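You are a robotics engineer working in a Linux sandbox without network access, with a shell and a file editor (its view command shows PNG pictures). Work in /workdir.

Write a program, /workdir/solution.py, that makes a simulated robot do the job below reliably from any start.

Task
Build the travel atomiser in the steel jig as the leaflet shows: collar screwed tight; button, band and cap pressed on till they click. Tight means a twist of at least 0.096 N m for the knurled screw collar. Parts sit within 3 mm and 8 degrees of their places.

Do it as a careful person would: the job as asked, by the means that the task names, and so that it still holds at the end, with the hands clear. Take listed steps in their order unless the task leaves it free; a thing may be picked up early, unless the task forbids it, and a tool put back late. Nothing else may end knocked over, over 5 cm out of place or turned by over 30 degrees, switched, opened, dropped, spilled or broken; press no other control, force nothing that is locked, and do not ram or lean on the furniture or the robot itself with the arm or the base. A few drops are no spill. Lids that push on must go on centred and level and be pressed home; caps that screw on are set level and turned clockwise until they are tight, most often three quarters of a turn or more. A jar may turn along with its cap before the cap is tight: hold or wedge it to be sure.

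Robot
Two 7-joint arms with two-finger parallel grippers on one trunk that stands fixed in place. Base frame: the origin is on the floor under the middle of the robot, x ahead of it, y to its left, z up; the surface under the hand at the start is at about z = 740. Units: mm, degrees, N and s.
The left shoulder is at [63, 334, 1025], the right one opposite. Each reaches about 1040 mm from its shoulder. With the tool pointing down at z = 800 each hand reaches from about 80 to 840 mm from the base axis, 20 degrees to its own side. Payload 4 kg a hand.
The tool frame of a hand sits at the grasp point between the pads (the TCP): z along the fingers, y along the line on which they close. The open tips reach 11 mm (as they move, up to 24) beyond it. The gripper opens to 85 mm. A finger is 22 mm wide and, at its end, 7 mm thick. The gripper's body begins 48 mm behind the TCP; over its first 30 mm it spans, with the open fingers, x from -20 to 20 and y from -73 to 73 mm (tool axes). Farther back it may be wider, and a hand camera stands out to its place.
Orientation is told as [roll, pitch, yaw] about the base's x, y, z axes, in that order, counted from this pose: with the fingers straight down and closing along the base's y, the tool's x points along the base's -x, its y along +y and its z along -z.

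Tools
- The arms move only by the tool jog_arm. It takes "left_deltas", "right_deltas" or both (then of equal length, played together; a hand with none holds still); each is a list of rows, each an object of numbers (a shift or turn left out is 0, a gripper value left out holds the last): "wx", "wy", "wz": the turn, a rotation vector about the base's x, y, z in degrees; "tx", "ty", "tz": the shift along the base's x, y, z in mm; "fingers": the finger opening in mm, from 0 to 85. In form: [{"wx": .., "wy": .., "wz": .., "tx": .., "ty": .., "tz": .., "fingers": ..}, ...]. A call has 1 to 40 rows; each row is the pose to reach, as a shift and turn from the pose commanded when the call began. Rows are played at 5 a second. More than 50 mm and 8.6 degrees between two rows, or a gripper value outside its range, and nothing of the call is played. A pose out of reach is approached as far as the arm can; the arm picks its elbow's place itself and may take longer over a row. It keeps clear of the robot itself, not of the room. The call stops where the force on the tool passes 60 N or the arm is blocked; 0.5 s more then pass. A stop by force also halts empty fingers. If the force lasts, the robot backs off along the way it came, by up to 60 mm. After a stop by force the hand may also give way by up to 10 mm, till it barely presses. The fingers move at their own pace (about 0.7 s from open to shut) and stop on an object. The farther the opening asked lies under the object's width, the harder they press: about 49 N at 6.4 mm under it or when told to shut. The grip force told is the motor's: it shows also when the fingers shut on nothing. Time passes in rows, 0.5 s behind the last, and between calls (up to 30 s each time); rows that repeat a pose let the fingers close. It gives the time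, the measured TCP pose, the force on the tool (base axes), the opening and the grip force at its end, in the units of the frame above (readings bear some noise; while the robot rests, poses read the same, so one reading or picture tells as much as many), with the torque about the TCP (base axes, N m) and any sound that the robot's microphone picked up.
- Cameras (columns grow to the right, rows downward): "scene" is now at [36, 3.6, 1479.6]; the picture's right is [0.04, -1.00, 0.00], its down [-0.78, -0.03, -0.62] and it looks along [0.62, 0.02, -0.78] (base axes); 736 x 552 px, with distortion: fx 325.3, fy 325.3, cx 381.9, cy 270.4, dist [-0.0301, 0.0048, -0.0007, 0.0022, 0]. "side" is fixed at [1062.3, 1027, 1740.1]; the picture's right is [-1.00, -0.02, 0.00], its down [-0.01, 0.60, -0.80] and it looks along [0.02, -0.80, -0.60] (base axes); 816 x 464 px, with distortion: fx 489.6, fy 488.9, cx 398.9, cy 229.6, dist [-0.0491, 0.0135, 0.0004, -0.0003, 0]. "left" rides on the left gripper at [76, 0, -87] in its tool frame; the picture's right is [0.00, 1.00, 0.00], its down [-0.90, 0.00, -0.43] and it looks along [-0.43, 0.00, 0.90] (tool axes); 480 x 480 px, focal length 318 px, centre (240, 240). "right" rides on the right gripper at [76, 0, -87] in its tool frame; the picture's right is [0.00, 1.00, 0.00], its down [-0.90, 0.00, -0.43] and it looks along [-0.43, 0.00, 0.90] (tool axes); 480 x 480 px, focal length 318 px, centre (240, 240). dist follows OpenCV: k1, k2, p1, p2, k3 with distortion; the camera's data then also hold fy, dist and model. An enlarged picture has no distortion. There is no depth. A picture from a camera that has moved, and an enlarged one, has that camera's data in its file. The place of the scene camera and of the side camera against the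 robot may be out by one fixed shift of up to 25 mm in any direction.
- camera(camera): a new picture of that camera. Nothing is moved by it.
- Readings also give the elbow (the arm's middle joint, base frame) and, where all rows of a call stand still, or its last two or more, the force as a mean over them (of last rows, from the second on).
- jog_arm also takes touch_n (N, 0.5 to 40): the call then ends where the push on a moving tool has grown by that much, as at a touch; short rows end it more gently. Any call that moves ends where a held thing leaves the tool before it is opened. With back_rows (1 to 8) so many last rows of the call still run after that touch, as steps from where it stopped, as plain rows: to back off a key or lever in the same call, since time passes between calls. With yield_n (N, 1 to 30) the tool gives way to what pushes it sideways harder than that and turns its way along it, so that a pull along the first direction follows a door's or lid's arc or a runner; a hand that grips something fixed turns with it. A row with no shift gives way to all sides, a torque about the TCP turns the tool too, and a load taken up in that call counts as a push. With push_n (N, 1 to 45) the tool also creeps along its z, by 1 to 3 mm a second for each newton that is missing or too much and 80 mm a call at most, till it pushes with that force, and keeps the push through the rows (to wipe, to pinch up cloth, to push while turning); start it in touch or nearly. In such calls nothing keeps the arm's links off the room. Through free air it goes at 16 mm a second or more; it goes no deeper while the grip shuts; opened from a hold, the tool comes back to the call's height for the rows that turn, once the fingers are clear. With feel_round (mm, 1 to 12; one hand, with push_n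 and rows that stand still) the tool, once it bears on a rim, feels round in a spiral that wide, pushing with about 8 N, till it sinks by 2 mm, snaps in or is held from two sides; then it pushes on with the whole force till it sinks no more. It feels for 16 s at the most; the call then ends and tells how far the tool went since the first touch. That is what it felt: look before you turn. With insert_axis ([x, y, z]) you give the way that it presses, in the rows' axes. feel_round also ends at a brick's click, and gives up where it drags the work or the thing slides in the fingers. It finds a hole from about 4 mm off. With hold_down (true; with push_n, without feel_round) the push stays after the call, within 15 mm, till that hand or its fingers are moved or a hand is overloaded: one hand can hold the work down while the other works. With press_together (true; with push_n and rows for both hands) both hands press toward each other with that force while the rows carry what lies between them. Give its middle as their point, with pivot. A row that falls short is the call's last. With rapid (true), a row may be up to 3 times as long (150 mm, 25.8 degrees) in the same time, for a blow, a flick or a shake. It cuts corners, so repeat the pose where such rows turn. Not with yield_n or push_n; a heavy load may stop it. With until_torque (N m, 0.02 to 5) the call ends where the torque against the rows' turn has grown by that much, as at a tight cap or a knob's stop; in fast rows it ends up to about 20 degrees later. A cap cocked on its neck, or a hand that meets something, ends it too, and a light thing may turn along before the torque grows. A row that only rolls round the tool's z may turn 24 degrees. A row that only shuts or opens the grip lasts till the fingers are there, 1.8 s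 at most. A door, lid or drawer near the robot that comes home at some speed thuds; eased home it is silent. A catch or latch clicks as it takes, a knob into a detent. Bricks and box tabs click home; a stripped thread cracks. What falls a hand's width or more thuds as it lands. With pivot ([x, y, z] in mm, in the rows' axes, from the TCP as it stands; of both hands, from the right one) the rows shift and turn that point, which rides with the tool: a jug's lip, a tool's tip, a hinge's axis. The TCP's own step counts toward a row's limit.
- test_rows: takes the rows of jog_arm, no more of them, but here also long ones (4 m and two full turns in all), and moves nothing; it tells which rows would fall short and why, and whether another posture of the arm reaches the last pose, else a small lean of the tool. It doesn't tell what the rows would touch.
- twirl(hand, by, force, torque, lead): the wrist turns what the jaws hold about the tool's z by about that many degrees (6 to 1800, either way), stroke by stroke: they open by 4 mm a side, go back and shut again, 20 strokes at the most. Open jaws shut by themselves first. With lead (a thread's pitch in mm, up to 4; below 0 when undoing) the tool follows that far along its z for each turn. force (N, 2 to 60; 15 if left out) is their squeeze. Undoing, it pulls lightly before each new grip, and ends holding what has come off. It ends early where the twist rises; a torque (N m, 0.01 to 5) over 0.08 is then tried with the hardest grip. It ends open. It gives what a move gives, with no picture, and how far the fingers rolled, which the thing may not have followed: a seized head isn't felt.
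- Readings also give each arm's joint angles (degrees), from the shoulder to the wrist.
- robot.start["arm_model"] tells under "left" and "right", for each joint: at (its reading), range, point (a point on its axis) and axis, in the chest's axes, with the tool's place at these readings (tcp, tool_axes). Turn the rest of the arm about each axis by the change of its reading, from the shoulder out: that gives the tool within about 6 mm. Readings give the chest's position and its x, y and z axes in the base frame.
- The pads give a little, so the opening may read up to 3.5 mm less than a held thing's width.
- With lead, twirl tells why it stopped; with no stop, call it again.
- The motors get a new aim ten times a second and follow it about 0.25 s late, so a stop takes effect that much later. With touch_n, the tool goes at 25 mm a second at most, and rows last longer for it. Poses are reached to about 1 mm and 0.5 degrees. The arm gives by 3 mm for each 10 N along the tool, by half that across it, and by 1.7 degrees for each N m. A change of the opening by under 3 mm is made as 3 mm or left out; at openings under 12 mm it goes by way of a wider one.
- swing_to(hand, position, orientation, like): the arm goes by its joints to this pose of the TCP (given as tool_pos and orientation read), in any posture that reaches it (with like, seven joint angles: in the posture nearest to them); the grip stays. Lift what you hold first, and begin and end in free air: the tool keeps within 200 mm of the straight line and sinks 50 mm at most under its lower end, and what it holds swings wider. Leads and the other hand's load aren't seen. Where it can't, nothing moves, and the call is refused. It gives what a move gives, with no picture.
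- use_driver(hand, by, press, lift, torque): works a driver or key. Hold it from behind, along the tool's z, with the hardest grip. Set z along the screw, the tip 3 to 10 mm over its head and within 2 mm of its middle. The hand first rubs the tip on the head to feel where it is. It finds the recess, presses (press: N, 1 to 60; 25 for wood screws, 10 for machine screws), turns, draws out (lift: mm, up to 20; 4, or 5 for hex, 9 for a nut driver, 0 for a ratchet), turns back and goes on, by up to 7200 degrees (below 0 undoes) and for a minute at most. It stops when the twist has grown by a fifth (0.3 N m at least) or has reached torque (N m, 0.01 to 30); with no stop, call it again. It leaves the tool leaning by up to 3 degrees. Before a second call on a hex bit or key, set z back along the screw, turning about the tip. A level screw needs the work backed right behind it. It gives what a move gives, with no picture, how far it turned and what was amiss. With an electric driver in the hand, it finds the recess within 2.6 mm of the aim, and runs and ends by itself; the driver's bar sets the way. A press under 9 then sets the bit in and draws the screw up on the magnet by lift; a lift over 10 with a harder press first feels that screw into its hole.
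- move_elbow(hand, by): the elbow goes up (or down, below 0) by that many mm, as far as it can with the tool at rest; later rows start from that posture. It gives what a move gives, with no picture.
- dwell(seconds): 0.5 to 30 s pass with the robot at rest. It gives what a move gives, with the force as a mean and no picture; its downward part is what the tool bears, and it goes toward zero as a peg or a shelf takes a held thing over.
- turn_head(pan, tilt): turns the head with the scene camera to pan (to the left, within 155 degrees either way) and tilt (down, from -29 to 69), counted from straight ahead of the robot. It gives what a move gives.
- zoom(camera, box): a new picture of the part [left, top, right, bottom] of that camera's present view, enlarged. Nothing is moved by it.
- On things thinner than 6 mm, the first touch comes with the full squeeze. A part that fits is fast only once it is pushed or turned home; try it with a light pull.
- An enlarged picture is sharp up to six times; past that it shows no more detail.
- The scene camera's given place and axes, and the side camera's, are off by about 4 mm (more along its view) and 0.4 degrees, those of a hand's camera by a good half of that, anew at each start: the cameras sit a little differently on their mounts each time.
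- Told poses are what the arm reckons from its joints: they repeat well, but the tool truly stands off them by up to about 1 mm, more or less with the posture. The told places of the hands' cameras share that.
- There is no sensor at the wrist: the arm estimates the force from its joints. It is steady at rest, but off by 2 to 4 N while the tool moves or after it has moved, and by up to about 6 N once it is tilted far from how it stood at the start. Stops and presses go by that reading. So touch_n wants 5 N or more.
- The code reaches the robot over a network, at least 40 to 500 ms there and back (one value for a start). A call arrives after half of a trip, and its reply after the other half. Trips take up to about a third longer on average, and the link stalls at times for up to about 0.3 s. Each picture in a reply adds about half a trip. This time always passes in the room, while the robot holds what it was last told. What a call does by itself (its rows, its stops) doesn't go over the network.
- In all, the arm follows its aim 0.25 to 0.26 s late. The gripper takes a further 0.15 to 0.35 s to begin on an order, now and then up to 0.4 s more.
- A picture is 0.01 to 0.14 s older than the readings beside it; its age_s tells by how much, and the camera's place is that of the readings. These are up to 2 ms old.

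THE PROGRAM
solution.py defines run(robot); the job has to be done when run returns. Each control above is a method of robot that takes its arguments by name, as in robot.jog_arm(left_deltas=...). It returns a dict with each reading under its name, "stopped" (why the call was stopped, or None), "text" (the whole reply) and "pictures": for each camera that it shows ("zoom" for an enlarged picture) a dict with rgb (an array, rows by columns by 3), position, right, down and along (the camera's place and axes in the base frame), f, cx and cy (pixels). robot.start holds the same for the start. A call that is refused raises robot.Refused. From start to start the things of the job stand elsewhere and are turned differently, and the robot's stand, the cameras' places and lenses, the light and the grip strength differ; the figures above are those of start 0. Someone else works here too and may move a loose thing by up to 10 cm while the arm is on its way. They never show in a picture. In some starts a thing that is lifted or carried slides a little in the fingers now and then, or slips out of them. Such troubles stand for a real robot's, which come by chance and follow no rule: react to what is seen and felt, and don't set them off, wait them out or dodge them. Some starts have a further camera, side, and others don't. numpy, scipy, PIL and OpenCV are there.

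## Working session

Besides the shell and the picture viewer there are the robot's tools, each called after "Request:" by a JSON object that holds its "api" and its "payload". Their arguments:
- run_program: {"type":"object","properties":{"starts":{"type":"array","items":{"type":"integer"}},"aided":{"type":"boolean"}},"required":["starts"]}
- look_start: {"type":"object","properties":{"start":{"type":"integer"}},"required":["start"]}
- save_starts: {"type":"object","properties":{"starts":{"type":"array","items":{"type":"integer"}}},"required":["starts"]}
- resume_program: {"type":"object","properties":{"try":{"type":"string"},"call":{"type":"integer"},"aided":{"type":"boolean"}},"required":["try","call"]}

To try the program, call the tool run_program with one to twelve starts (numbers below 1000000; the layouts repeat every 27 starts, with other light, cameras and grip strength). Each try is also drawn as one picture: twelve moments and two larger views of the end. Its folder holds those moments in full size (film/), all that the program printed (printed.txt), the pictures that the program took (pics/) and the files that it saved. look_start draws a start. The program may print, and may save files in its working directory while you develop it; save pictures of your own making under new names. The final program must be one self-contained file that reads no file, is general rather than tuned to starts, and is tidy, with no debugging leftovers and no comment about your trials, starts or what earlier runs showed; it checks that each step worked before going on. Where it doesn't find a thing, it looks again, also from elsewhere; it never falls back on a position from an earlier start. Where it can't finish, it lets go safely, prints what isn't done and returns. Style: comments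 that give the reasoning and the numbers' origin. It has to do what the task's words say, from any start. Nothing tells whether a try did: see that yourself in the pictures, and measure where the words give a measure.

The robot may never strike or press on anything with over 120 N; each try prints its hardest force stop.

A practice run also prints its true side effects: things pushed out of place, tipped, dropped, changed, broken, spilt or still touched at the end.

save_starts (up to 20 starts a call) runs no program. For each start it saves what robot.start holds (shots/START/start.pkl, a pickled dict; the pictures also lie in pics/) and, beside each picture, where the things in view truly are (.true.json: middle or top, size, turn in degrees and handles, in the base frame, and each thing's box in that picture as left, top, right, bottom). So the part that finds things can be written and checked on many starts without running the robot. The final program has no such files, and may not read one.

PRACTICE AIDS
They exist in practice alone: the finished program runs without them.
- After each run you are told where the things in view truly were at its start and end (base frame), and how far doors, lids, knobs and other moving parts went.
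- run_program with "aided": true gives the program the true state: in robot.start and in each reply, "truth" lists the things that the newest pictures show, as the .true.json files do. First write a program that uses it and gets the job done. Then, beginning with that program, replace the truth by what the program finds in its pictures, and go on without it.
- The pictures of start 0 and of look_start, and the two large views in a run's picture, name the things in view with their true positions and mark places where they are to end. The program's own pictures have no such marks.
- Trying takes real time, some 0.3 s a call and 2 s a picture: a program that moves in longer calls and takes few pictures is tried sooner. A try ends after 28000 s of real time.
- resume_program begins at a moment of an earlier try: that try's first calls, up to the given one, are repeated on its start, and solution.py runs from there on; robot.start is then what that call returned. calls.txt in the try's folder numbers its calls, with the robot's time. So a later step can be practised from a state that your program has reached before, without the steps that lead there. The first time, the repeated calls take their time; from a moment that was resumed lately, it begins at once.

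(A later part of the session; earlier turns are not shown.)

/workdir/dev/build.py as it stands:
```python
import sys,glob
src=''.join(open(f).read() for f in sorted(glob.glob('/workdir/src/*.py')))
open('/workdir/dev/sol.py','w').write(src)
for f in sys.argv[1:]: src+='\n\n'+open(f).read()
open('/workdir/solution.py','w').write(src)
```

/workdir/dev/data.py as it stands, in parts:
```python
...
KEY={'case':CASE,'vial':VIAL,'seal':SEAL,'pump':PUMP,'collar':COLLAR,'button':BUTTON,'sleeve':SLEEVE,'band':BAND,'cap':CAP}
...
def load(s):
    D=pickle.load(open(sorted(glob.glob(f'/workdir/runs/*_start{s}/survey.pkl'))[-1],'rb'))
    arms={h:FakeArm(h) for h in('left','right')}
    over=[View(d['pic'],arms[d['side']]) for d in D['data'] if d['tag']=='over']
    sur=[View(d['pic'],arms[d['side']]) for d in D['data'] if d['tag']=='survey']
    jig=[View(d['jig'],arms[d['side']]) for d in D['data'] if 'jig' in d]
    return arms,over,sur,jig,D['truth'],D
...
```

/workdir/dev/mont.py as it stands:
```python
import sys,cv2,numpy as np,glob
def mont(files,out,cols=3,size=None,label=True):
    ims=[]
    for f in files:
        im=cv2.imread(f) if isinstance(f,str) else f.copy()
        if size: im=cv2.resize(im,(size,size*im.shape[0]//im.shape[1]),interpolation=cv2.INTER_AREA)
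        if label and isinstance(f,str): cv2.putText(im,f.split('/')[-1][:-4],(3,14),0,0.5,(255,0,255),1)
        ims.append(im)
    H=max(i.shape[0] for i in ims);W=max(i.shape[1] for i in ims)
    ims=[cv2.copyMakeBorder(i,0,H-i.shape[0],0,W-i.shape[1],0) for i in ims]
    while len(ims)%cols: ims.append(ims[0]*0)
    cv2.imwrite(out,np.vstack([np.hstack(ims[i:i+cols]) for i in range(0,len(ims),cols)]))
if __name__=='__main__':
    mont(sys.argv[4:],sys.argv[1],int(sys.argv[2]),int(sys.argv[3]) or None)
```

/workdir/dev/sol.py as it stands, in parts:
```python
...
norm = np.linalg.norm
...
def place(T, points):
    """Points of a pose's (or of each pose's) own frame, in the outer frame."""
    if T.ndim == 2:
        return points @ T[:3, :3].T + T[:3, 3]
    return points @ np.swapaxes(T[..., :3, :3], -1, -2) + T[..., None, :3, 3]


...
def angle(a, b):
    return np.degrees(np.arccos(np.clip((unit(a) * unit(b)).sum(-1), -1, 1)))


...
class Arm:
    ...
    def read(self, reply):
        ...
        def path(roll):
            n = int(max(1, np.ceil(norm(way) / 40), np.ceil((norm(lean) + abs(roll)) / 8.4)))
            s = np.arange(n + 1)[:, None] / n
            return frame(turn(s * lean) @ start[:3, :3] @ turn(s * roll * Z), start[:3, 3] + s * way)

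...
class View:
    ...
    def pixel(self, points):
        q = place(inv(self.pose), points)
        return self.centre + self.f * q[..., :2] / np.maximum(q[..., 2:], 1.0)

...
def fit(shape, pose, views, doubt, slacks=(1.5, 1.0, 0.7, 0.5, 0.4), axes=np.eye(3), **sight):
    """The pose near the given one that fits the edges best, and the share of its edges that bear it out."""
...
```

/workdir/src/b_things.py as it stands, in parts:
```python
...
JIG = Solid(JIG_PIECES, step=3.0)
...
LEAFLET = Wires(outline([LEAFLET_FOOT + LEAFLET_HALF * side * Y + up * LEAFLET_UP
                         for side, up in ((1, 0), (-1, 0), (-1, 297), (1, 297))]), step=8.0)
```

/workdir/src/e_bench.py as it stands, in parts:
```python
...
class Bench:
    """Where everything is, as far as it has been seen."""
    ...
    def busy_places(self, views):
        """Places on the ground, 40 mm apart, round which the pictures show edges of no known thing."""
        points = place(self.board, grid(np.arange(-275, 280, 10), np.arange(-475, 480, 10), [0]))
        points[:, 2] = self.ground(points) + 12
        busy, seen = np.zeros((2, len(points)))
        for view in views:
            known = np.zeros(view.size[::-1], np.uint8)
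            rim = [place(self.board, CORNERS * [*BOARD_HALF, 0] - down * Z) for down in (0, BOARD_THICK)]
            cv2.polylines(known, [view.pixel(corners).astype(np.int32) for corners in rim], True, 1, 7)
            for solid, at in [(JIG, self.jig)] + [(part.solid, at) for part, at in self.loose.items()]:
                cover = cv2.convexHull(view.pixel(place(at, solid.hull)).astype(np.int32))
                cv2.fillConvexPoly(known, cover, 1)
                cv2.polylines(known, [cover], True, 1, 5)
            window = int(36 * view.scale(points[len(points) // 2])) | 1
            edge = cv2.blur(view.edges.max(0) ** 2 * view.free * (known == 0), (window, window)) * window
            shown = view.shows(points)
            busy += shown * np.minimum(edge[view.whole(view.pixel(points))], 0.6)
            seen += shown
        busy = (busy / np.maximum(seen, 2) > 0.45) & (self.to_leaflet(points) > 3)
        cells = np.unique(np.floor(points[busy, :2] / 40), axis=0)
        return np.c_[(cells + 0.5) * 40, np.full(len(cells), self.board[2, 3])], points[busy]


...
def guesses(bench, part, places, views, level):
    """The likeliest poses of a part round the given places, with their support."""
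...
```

View /workdir/tmp/m.png

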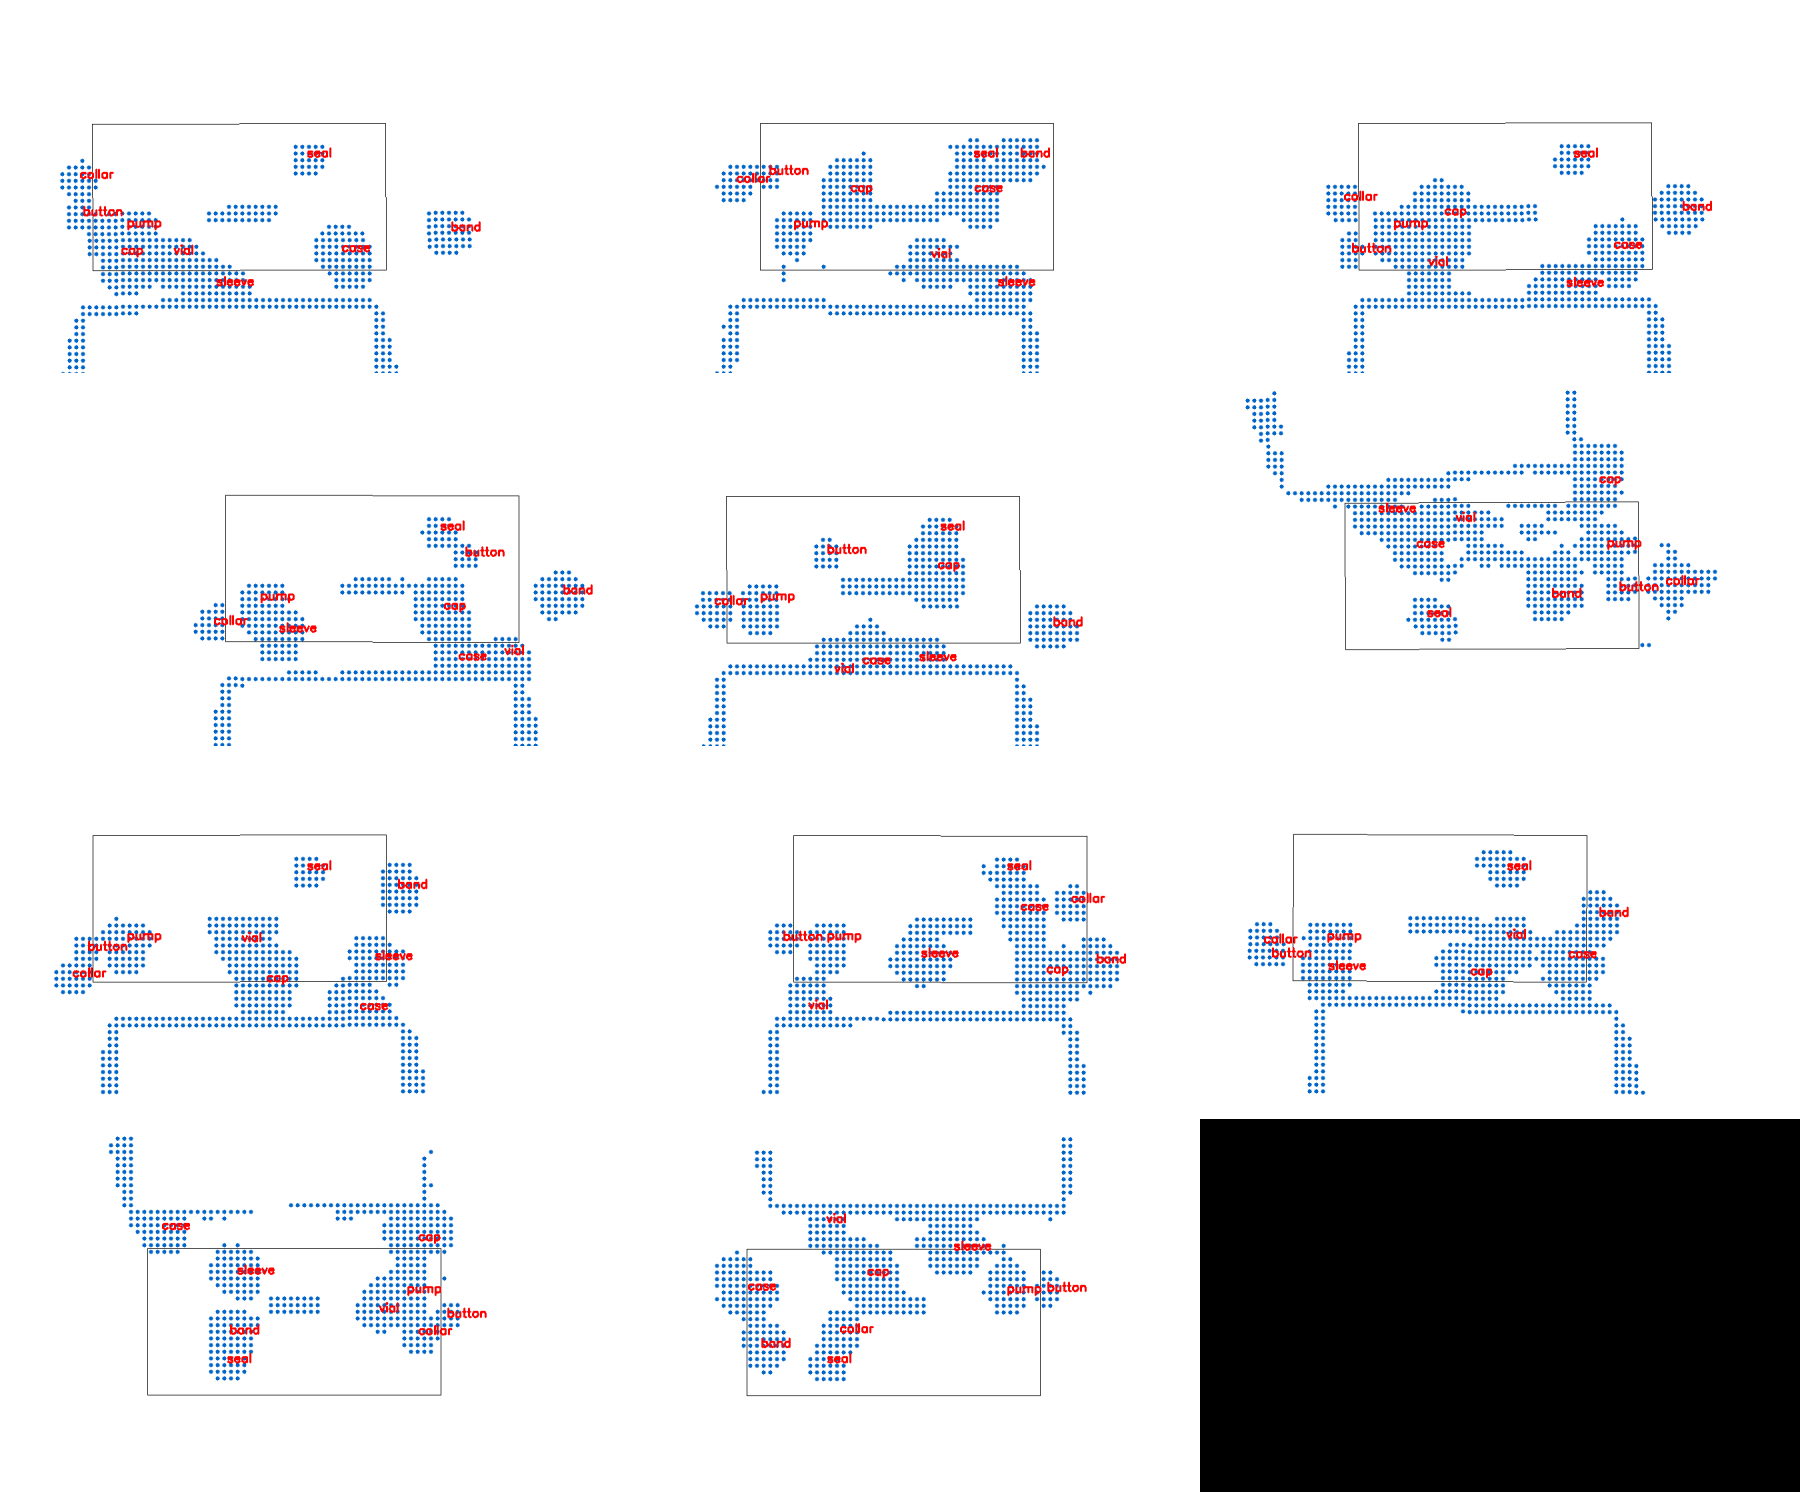

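```bash
cd /workdir && python - <<'E'
s=open('src/e_bench.py').read()
s=s.replace('''            for solid, at in [(JIG, self.jig)] + [(part.solid, at) for part, at in self.loose.items()]:
                cover = cv2.convexHull(view.pixel(place(at, solid.hull)).astype(np.int32))
''','''            stand = place(self.leaflet, np.vstack([LEAFLET.points, LEAFLET.points * [1, 1, 0]]))
            for points_of in [stand, place(self.jig, JIG.hull)] + [place(at, part.solid.hull) for part, at in self.loose.items()]:
                cover = cv2.convexHull(view.pixel(points_of).astype(np.int32))
''')
open('src/e_bench.py','w').write(s)
s=open('dev/data.py').read()
s+='''def bench_of(s):
    arms,over,sur,jig,truth,D=load(s); B,m,L=pickle.load(open('/workdir/tmp/cal.pkl','rb'))[s]
    for h in arms: arms[h].mount=m[h]
    return Bench(B,L),over,sur,truth,D,arms
def err(part,T,t):
    return norm(place(T,part.solid.middle)-t['centre']),angle(T[:3,2],Z)
'''
open('dev/data.py','w').write(s)
E
python dev/build.py; cat > tmp/c.py <<'E'
import sys; sys.path.insert(0,'/workdir/dev')
from data import *
for s in map(int,sys.argv[1:]):
    b,over,sur,truth,D,arms=bench_of(s); views=over+sur
    pl,pts=b.busy_places(views); print('---',s,len(pl),{k:int(norm(pts[:,:2]-truth[k]['centre'][:2],axis=1).min()) for k in KEY if k in truth})
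    for k,part in KEY.items():
        if k in('seal','pump'): continue
        t=time.time(); P,sc=guesses(b,part,pl,views,True); t=time.time()-t
        E=np.array([err(part,T,truth[k]) for T in P]); ok=E[:,0]<6
        o='%-7s %.1fs tilt %2d | '%(k,t,truth[k]['tilt'])
        for tag,i in (('true',np.flatnonzero(ok)[:1]),('false',np.flatnonzero(~ok)[:1])):
            for j in i:
                T,sh=fit(part.solid,P[j],views,[3,3,3,6,6,6]); near=min(truth,key=lambda n:norm(place(T,part.solid.middle)-truth[n]['centre']))
                o+='%s %4.0f share %.2f err %.1f tilt %3.0f %s | '%(tag,sc[j],sh,*err(part,T,truth[k]),near if tag=='false' else '')
        print(o)
E
export OMP_NUM_THREADS=1 OPENBLAS_NUM_THREADS=1; (python tmp/c.py 0 7 8 > tmp/o1 &  python tmp/c.py 12 15 2 > tmp/o2; wait); cat tmp/o1 tmp/o2
```

```text
--- 0 49 {'case': 3, 'vial': 4, 'seal': 5, 'pump': 4, 'collar': 6, 'button': 1, 'sleeve': 2, 'band': 4, 'cap': 3}
case    3.2s tilt  0 | true  435 share 0.69 err 1.4 tilt   1  | false  247 share 0.65 err 334.0 tilt  88 cap | 
vial    4.1s tilt  0 | true  364 share 0.69 err 1.4 tilt   0  | false  130 share 0.32 err 117.5 tilt  92 sleeve | 
collar  1.9s tilt  0 | true  245 share 0.80 err 2.0 tilt   1  | false  204 share 0.48 err 288.6 tilt  82 sleeve | 
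button  1.1s tilt  0 | true  144 share 0.80 err 2.1 tilt   6  | false   98 share 0.74 err 346.9 tilt 175 seal | 
sleeve  2.2s tilt 28 | true  797 share 0.77 err 1.4 tilt  28  | false  204 share 0.54 err 163.3 tilt  90 cap | 
band    2.7s tilt  0 | true  413 share 0.67 err 1.3 tilt   3  | false  352 share 0.58 err 299.4 tilt  88 board | 
cap     3.0s tilt 90 | true  473 share 0.83 err 1.7 tilt  91  | false  297 share 0.53 err 330.3 tilt 179 case | 
--- 7 50 {'case': 4, 'vial': 4, 'seal': 6, 'pump': 5, 'collar': 5, 'button': 4, 'sleeve': 2, 'band': 4, 'cap': 2}
case    3.2s tilt 63 | true  677 share 0.83 err 1.6 tilt  63  | false  294 share 0.60 err 181.7 tilt  90 cap | 
vial    4.0s tilt 48 | false  297 share 0.50 err 41.2 tilt  85 case | 
collar  1.9s tilt  0 | true  285 share 0.87 err 0.9 tilt   1  | false  279 share 0.65 err 223.8 tilt 100 case | 
button  1.1s tilt  0 | true  198 share 0.83 err 0.8 tilt   2  | false  163 share 0.80 err 173.6 tilt 171 seal | 
sleeve  2.2s tilt 90 | true  778 share 0.88 err 0.7 tilt  90  | false  268 share 0.51 err 207.3 tilt   2 band | 
band    2.7s tilt  0 | true  553 share 0.83 err 1.9 tilt   2  | false  417 share 0.67 err 283.8 tilt  85 board | 
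cap     2.9s tilt 90 | true  696 share 0.88 err 0.6 tilt  89  | false  474 share 0.62 err 137.5 tilt  90 sleeve | 
--- 8 72 {'case': 1, 'vial': 2, 'seal': 5, 'pump': 2, 'collar': 5, 'button': 5, 'sleeve': 5, 'band': 5, 'cap': 6}
case    3.7s tilt  0 | true  448 share 0.67 err 2.8 tilt   0  | false  221 share 0.49 err 289.4 tilt  79 cap | 
vial    4.6s tilt  0 | true  244 share 0.53 err 2.5 tilt   0  | false    0 share 0.39 err 142.7 tilt  91 sleeve | 
collar  2.4s tilt  0 | true  247 share 0.71 err 1.8 tilt   2  | false  145 share 0.50 err 361.8 tilt   9 seal | 
button  1.4s tilt  0 | true  117 share 0.73 err 2.6 tilt  10  | false  134 share 0.72 err 292.2 tilt   8 seal | 
sleeve  2.5s tilt  0 | true  413 share 0.67 err 3.0 tilt   1  | false  234 share 0.52 err 328.6 tilt  89 cap | 
band    2.9s tilt  0 | true  668 share 0.70 err 1.9 tilt   2  | false  210 share 0.45 err 291.5 tilt   8 sleeve | 
cap     3.5s tilt 102 | true  510 share 0.72 err 2.1 tilt 101  | false  220 share 0.59 err 334.6 tilt  89 sleeve | 
--- 12 54 {'case': 6, 'vial': 5, 'seal': 6, 'pump': 4, 'collar': 3, 'button': 1, 'sleeve': 5, 'band': 4, 'cap': 3}
case    3.6s tilt  0 | true  468 share 0.81 err 1.2 tilt   0  | false  244 share 0.60 err 102.4 tilt  92 cap | 
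vial    4.7s tilt 74 | true  548 share 0.68 err 0.8 tilt  74  | false  270 share 0.58 err 9.7 tilt 106 vial | 
collar  2.1s tilt  0 | true  252 share 0.81 err 0.7 tilt   2  | false  163 share 0.57 err 410.3 tilt  88 vial | 
button  1.3s tilt  0 | true  159 share 0.82 err 1.9 tilt   4  | false  157 share 0.76 err 353.5 tilt 173 seal | 
sleeve  2.4s tilt  0 | true  888 share 0.74 err 1.0 tilt   0  | false  277 share 0.58 err 178.0 tilt  90 cap | 
band    2.9s tilt 18 | true  410 share 0.77 err 1.7 tilt  19  | false  198 share 0.43 err 263.7 tilt   7 sleeve | 
cap     3.3s tilt 90 | true  540 share 0.91 err 1.1 tilt  90  | false  214 share 0.47 err 328.4 tilt  89 vial | 
--- 15 57 {'case': 3, 'vial': 4, 'seal': 6, 'pump': 5, 'collar': 2, 'button': 2, 'sleeve': 4, 'band': 5, 'cap': 3}
case    3.7s tilt  0 | true  414 share 0.79 err 1.0 tilt   0  | false  399 share 0.59 err 151.0 tilt  88 cap | 
vial    4.5s tilt  0 | true  339 share 0.67 err 0.9 tilt   1  | false   36 share 0.33 err 132.1 tilt  85 cap | 
collar  2.0s tilt  0 | true  257 share 0.86 err 2.0 tilt   1  | false  151 share 0.43 err 265.0 tilt  91 cap | 
button  1.2s tilt 90 | true  142 share 0.89 err 2.8 tilt  89  | false  117 share 0.74 err 377.6 tilt 172 seal | 
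sleeve  2.2s tilt  0 | true  403 share 0.76 err 1.8 tilt   1  | false  434 share 0.54 err 213.9 tilt  91 cap | 
band    3.0s tilt 17 | true  539 share 0.78 err 0.8 tilt  18  | false  284 share 0.61 err 6.9 tilt   2 band | 
cap     3.1s tilt 90 | true  987 share 0.86 err 1.6 tilt  89  | false  270 share 0.39 err 126.0 tilt  82 board | 
--- 2 51 {'case': 3, 'vial': 2, 'seal': 5, 'pump': 3, 'collar': 2, 'button': 4, 'sleeve': 4, 'band': 4, 'cap': 3}
case    3.0s tilt  0 | true  523 share 0.83 err 1.9 tilt   0  | false  353 share 0.65 err 260.5 tilt  89 cap | 
vial    3.7s tilt  0 | true  404 share 0.70 err 2.0 tilt   1  | false  139 share 0.36 err 164.3 tilt  92 sleeve | 
collar  1.7s tilt 90 | true  159 share 0.87 err 2.0 tilt  89  | false  205 share 0.54 err 327.0 tilt  82 sleeve | 
button  1.0s tilt  0 | true  160 share 0.87 err 2.5 tilt   5  | false  150 share 0.73 err 360.8 tilt 175 seal | 
sleeve  1.9s tilt 24 | true  748 share 0.81 err 1.6 tilt  24  | false  243 share 0.52 err 221.1 tilt  90 cap | 
band    2.4s tilt  0 | true  505 share 0.84 err 1.5 tilt   2  | false  321 share 0.54 err 270.3 tilt  84 board | 
cap     2.7s tilt 90 | true  805 share 0.94 err 2.4 tilt  90  | false  343 share 0.66 err 258.2 tilt 180 case | 
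```

```bash
cd /workdir && for d in runs/0{09,10,11,12,13,14,15,16,17,18,19,20,21}_start8; do echo $d $(ls $d/pics | grep -c png) $(grep -c . $d/printed.txt); done; cut -c1-200 runs/012_start8/printed.txt | head -40; cut -c1-200 runs/016_start8/printed.txt | head -30
```

```text
runs/009_start8 11 23
runs/010_start8 9 17
runs/011_start8 8 16
runs/012_start8 10 32
runs/013_start8 10 12
runs/014_start8 6 16
runs/015_start8 13 14
runs/016_start8 4 10
runs/017_start8 32 32
runs/018_start8 10 24
runs/019_start8 17 50
runs/020_start8 17 42
runs/021_start8 10 30
seal
   grip p [585.4 109.2 789.3] F [0.2 1.8 4. ] T [-0.38, 0.16, 0.01] w 8.8 gf 22.9
   lift p [585.1 109.4 796.2] F [0.1 2.5 1.1] T [-0.48, 0.05, -0.05] w 8.8 gf 22.6
   truth seal {'centre': [616.0, 10.0, 855.0], 'yaw': -90.0, 'tilt': 1, 'foot_top_z': [850.0, 860.0]}
   truth vial {'centre': [616.0, 10.0, 804.0], 'yaw': 0.0, 'tilt': 0, 'foot_top_z': [764.0, 844.0]}
   truth seal {'centre': [616.0, 10.0, 854.0], 'yaw': -90.0, 'tilt': 1, 'foot_top_z': [849.0, 860.0]}
   hover p [615.1   9.3 879.4] F [-0.8  2.2 -0.5] T [-0.37, -0.01, 0.07] w 8.8 gf None
    step z 871.8 aim 872.8 F [-1.1  3.4  1.3] w 8.8 [841.0, 852.0] 1
    step z 869.6 aim 870.8 F [1.5 2.6 1.2] w 8.8 [839.0, 850.0] 1
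    step z 869.1 aim 868.8 F [1.3 1.5 3.4] w 8.8 [839.0, 849.0] 1
    step z 869.0 aim 866.8 F [1.2 1.5 6. ] w 8.8 [839.0, 849.0] 1
    step z 869.0 aim 864.8 F [1.  2.4 8.9] w 8.8 [839.0, 849.0] 1
    step z 868.9 aim 862.8 F [ 1.2  2.1 11.6] w 8.8 [839.0, 849.0] 1
   truth seal {'centre': [616.0, 10.0, 844.0], 'yaw': -90.0, 'tilt': 0, 'foot_top_z': [839.0, 849.0]}
   truth vial {'centre': [616.0, 10.0, 804.0], 'yaw': 0.0, 'tilt': 0, 'foot_top_z': [764.0, 844.0]}
pump
   grip p [ 689.8 -160.4  842.2] F [-2.8 -1.8  2.4] T [0.16, -0.26, 0.08] w 12.0 gf 17.3
   lift p [ 689.5 -160.3  850.5] F [ 0.2 -0.1 -2. ] T [-0.14, 0.0, 0.04] w 12.0 gf 17.0
   truth pump {'centre': [615.0, 10.0, 893.0], 'yaw': -90.0, 'tilt': 0, 'foot_top_z': [854.0, 933.0]}
   truth seal {'centre': [616.0, 10.0, 844.0], 'yaw': -90.0, 'tilt': 0, 'foot_top_z': [839.0, 849.0]}
   truth pump {'centre': [616.0, 10.0, 893.0], 'yaw': -90.0, 'tilt': 0, 'foot_top_z': [853.0, 932.0]}
   hover p [616.   10.3 939.2] F [-1.  -0.9  0.6] T [0.1, -0.07, 0.11] w 12.0 gf None
      > ["stopped in row 4 (right hand): the force on the tool changed by as much as was asked; the commanded pose now lies on the row's lin"]
   in p [616.2   9.5 931.2] F [-0.9  0.3  3.2] T [-0.13, -0.06, 0.21] w 12.0 gf 17.5
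   truth pump {'centre': [616.0, 9.0, 885.0], 'yaw': -90.0, 'tilt': 0, 'foot_top_z': [845.0, 924.0]}
   truth seal {'centre': [616.0, 10.0, 844.0], 'yaw': -91.0, 'tilt': 0, 'foot_top_z': [839.0, 849.0]}
    step z 931.1 aim 929.2 F [-0.9  0.2  4.7] w 12.0 [845.0, 924.0] 0
    step z 931.0 aim 927.2 F [-1.2 -0.2  7.3] w 12.0 [845.0, 924.0] 0
    step z 930.8 aim 925.2 F [-1.5 -0.4  9.1] w 12.0 [845.0, 924.0] 1
    step z 929.2 aim 923.2 F [-1.4  0.3 11.2] w 12.0 [843.0, 922.0] 1
    step z 929.1 aim 921.2 F [-1.5  0.5 12.8] w 12.0 [843.0, 922.0] 1
    step z 928.9 aim 919.2 F [-1.6  0.5 15. ] w 12.0 [843.0, 922.0] 1
    step z 872.5 aim 870.6 F [-1.  -0.3  4.4] w 22.0 [843.0, 861.0] 0
      > ['fingers rolled: 720.0', 'strokes: 5']
['fingers rolled: 720.0', 'strokes: 5'] 183.8
0 [615.5  10.8 868.9] yaw 90 [-1.1  0.   1.1] [0.0, -0.06, 0.03] -142.0 [839.0, 857.0] 0 2 -6.0 87.0 -113.8 34.0
      > ['fingers rolled: 347.0', 'strokes: 4', 'stopped: the twist at the wrist rose to the torque asked for']
['fingers rolled: 347.0', 'strokes: 4', 'stopped: the twist at the wrist rose to the torque asked for'] 223.7
1 [615.7   9.5 868. ] yaw 148 [ 0.  -0.2 -0.6] [-0.05, -0.01, 0.09] -144.0 [837.0, 855.0] 0 1 -2.0 87.0 -60.0 34.0
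      > ['fingers rolled: 2.0', 'strokes: 2', 'stopped: the twist at the wrist rose to the torque asked for']
['fingers rolled: 2.0', 'strokes: 2', 'stopped: the twist at the wrist rose to the torque asked for'] 236.0
2 [615.8   9.1 868.1] yaw 137 [-1.1 -0.5 -0.2] [0.08, -0.09, 0.06] -147.0 [837.0, 855.0] 0 1 -4.0 87.0 -69.8 34.9
```

```bash
cd /workdir && ls runs/012_start8/pics/*.png runs/021_start8/pics/*.png | head -30; python dev/mont.py tmp/m.png 5 380 $(ls runs/012_start8/pics/*zoom*.png | head -10) $(ls runs/020_start8/pics/*zoom*.png | head -5) $(ls runs/021_start8/pics/*zoom*.png | head -5)
```

```text
runs/012_start8/pics/054_zoom.png
runs/012_start8/pics/057_zoom.png
runs/012_start8/pics/061_zoom.png
runs/012_start8/pics/065_zoom.png
runs/012_start8/pics/068_zoom.png
runs/012_start8/pics/072_zoom.png
runs/012_start8/pics/089_zoom.png
runs/012_start8/pics/091_zoom.png
runs/012_start8/pics/093_zoom.png
runs/012_start8/pics/101_zoom.png
runs/021_start8/pics/248_zoom.png
runs/021_start8/pics/253_zoom.png
runs/021_start8/pics/257_zoom.png
runs/021_start8/pics/259_zoom.png
runs/021_start8/pics/262_zoom.png
runs/021_start8/pics/265_zoom.png
runs/021_start8/pics/268_zoom.png
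runs/021_start8/pics/272_zoom.png
runs/021_start8/pics/275_zoom.png
runs/021_start8/pics/278_zoom.png
```

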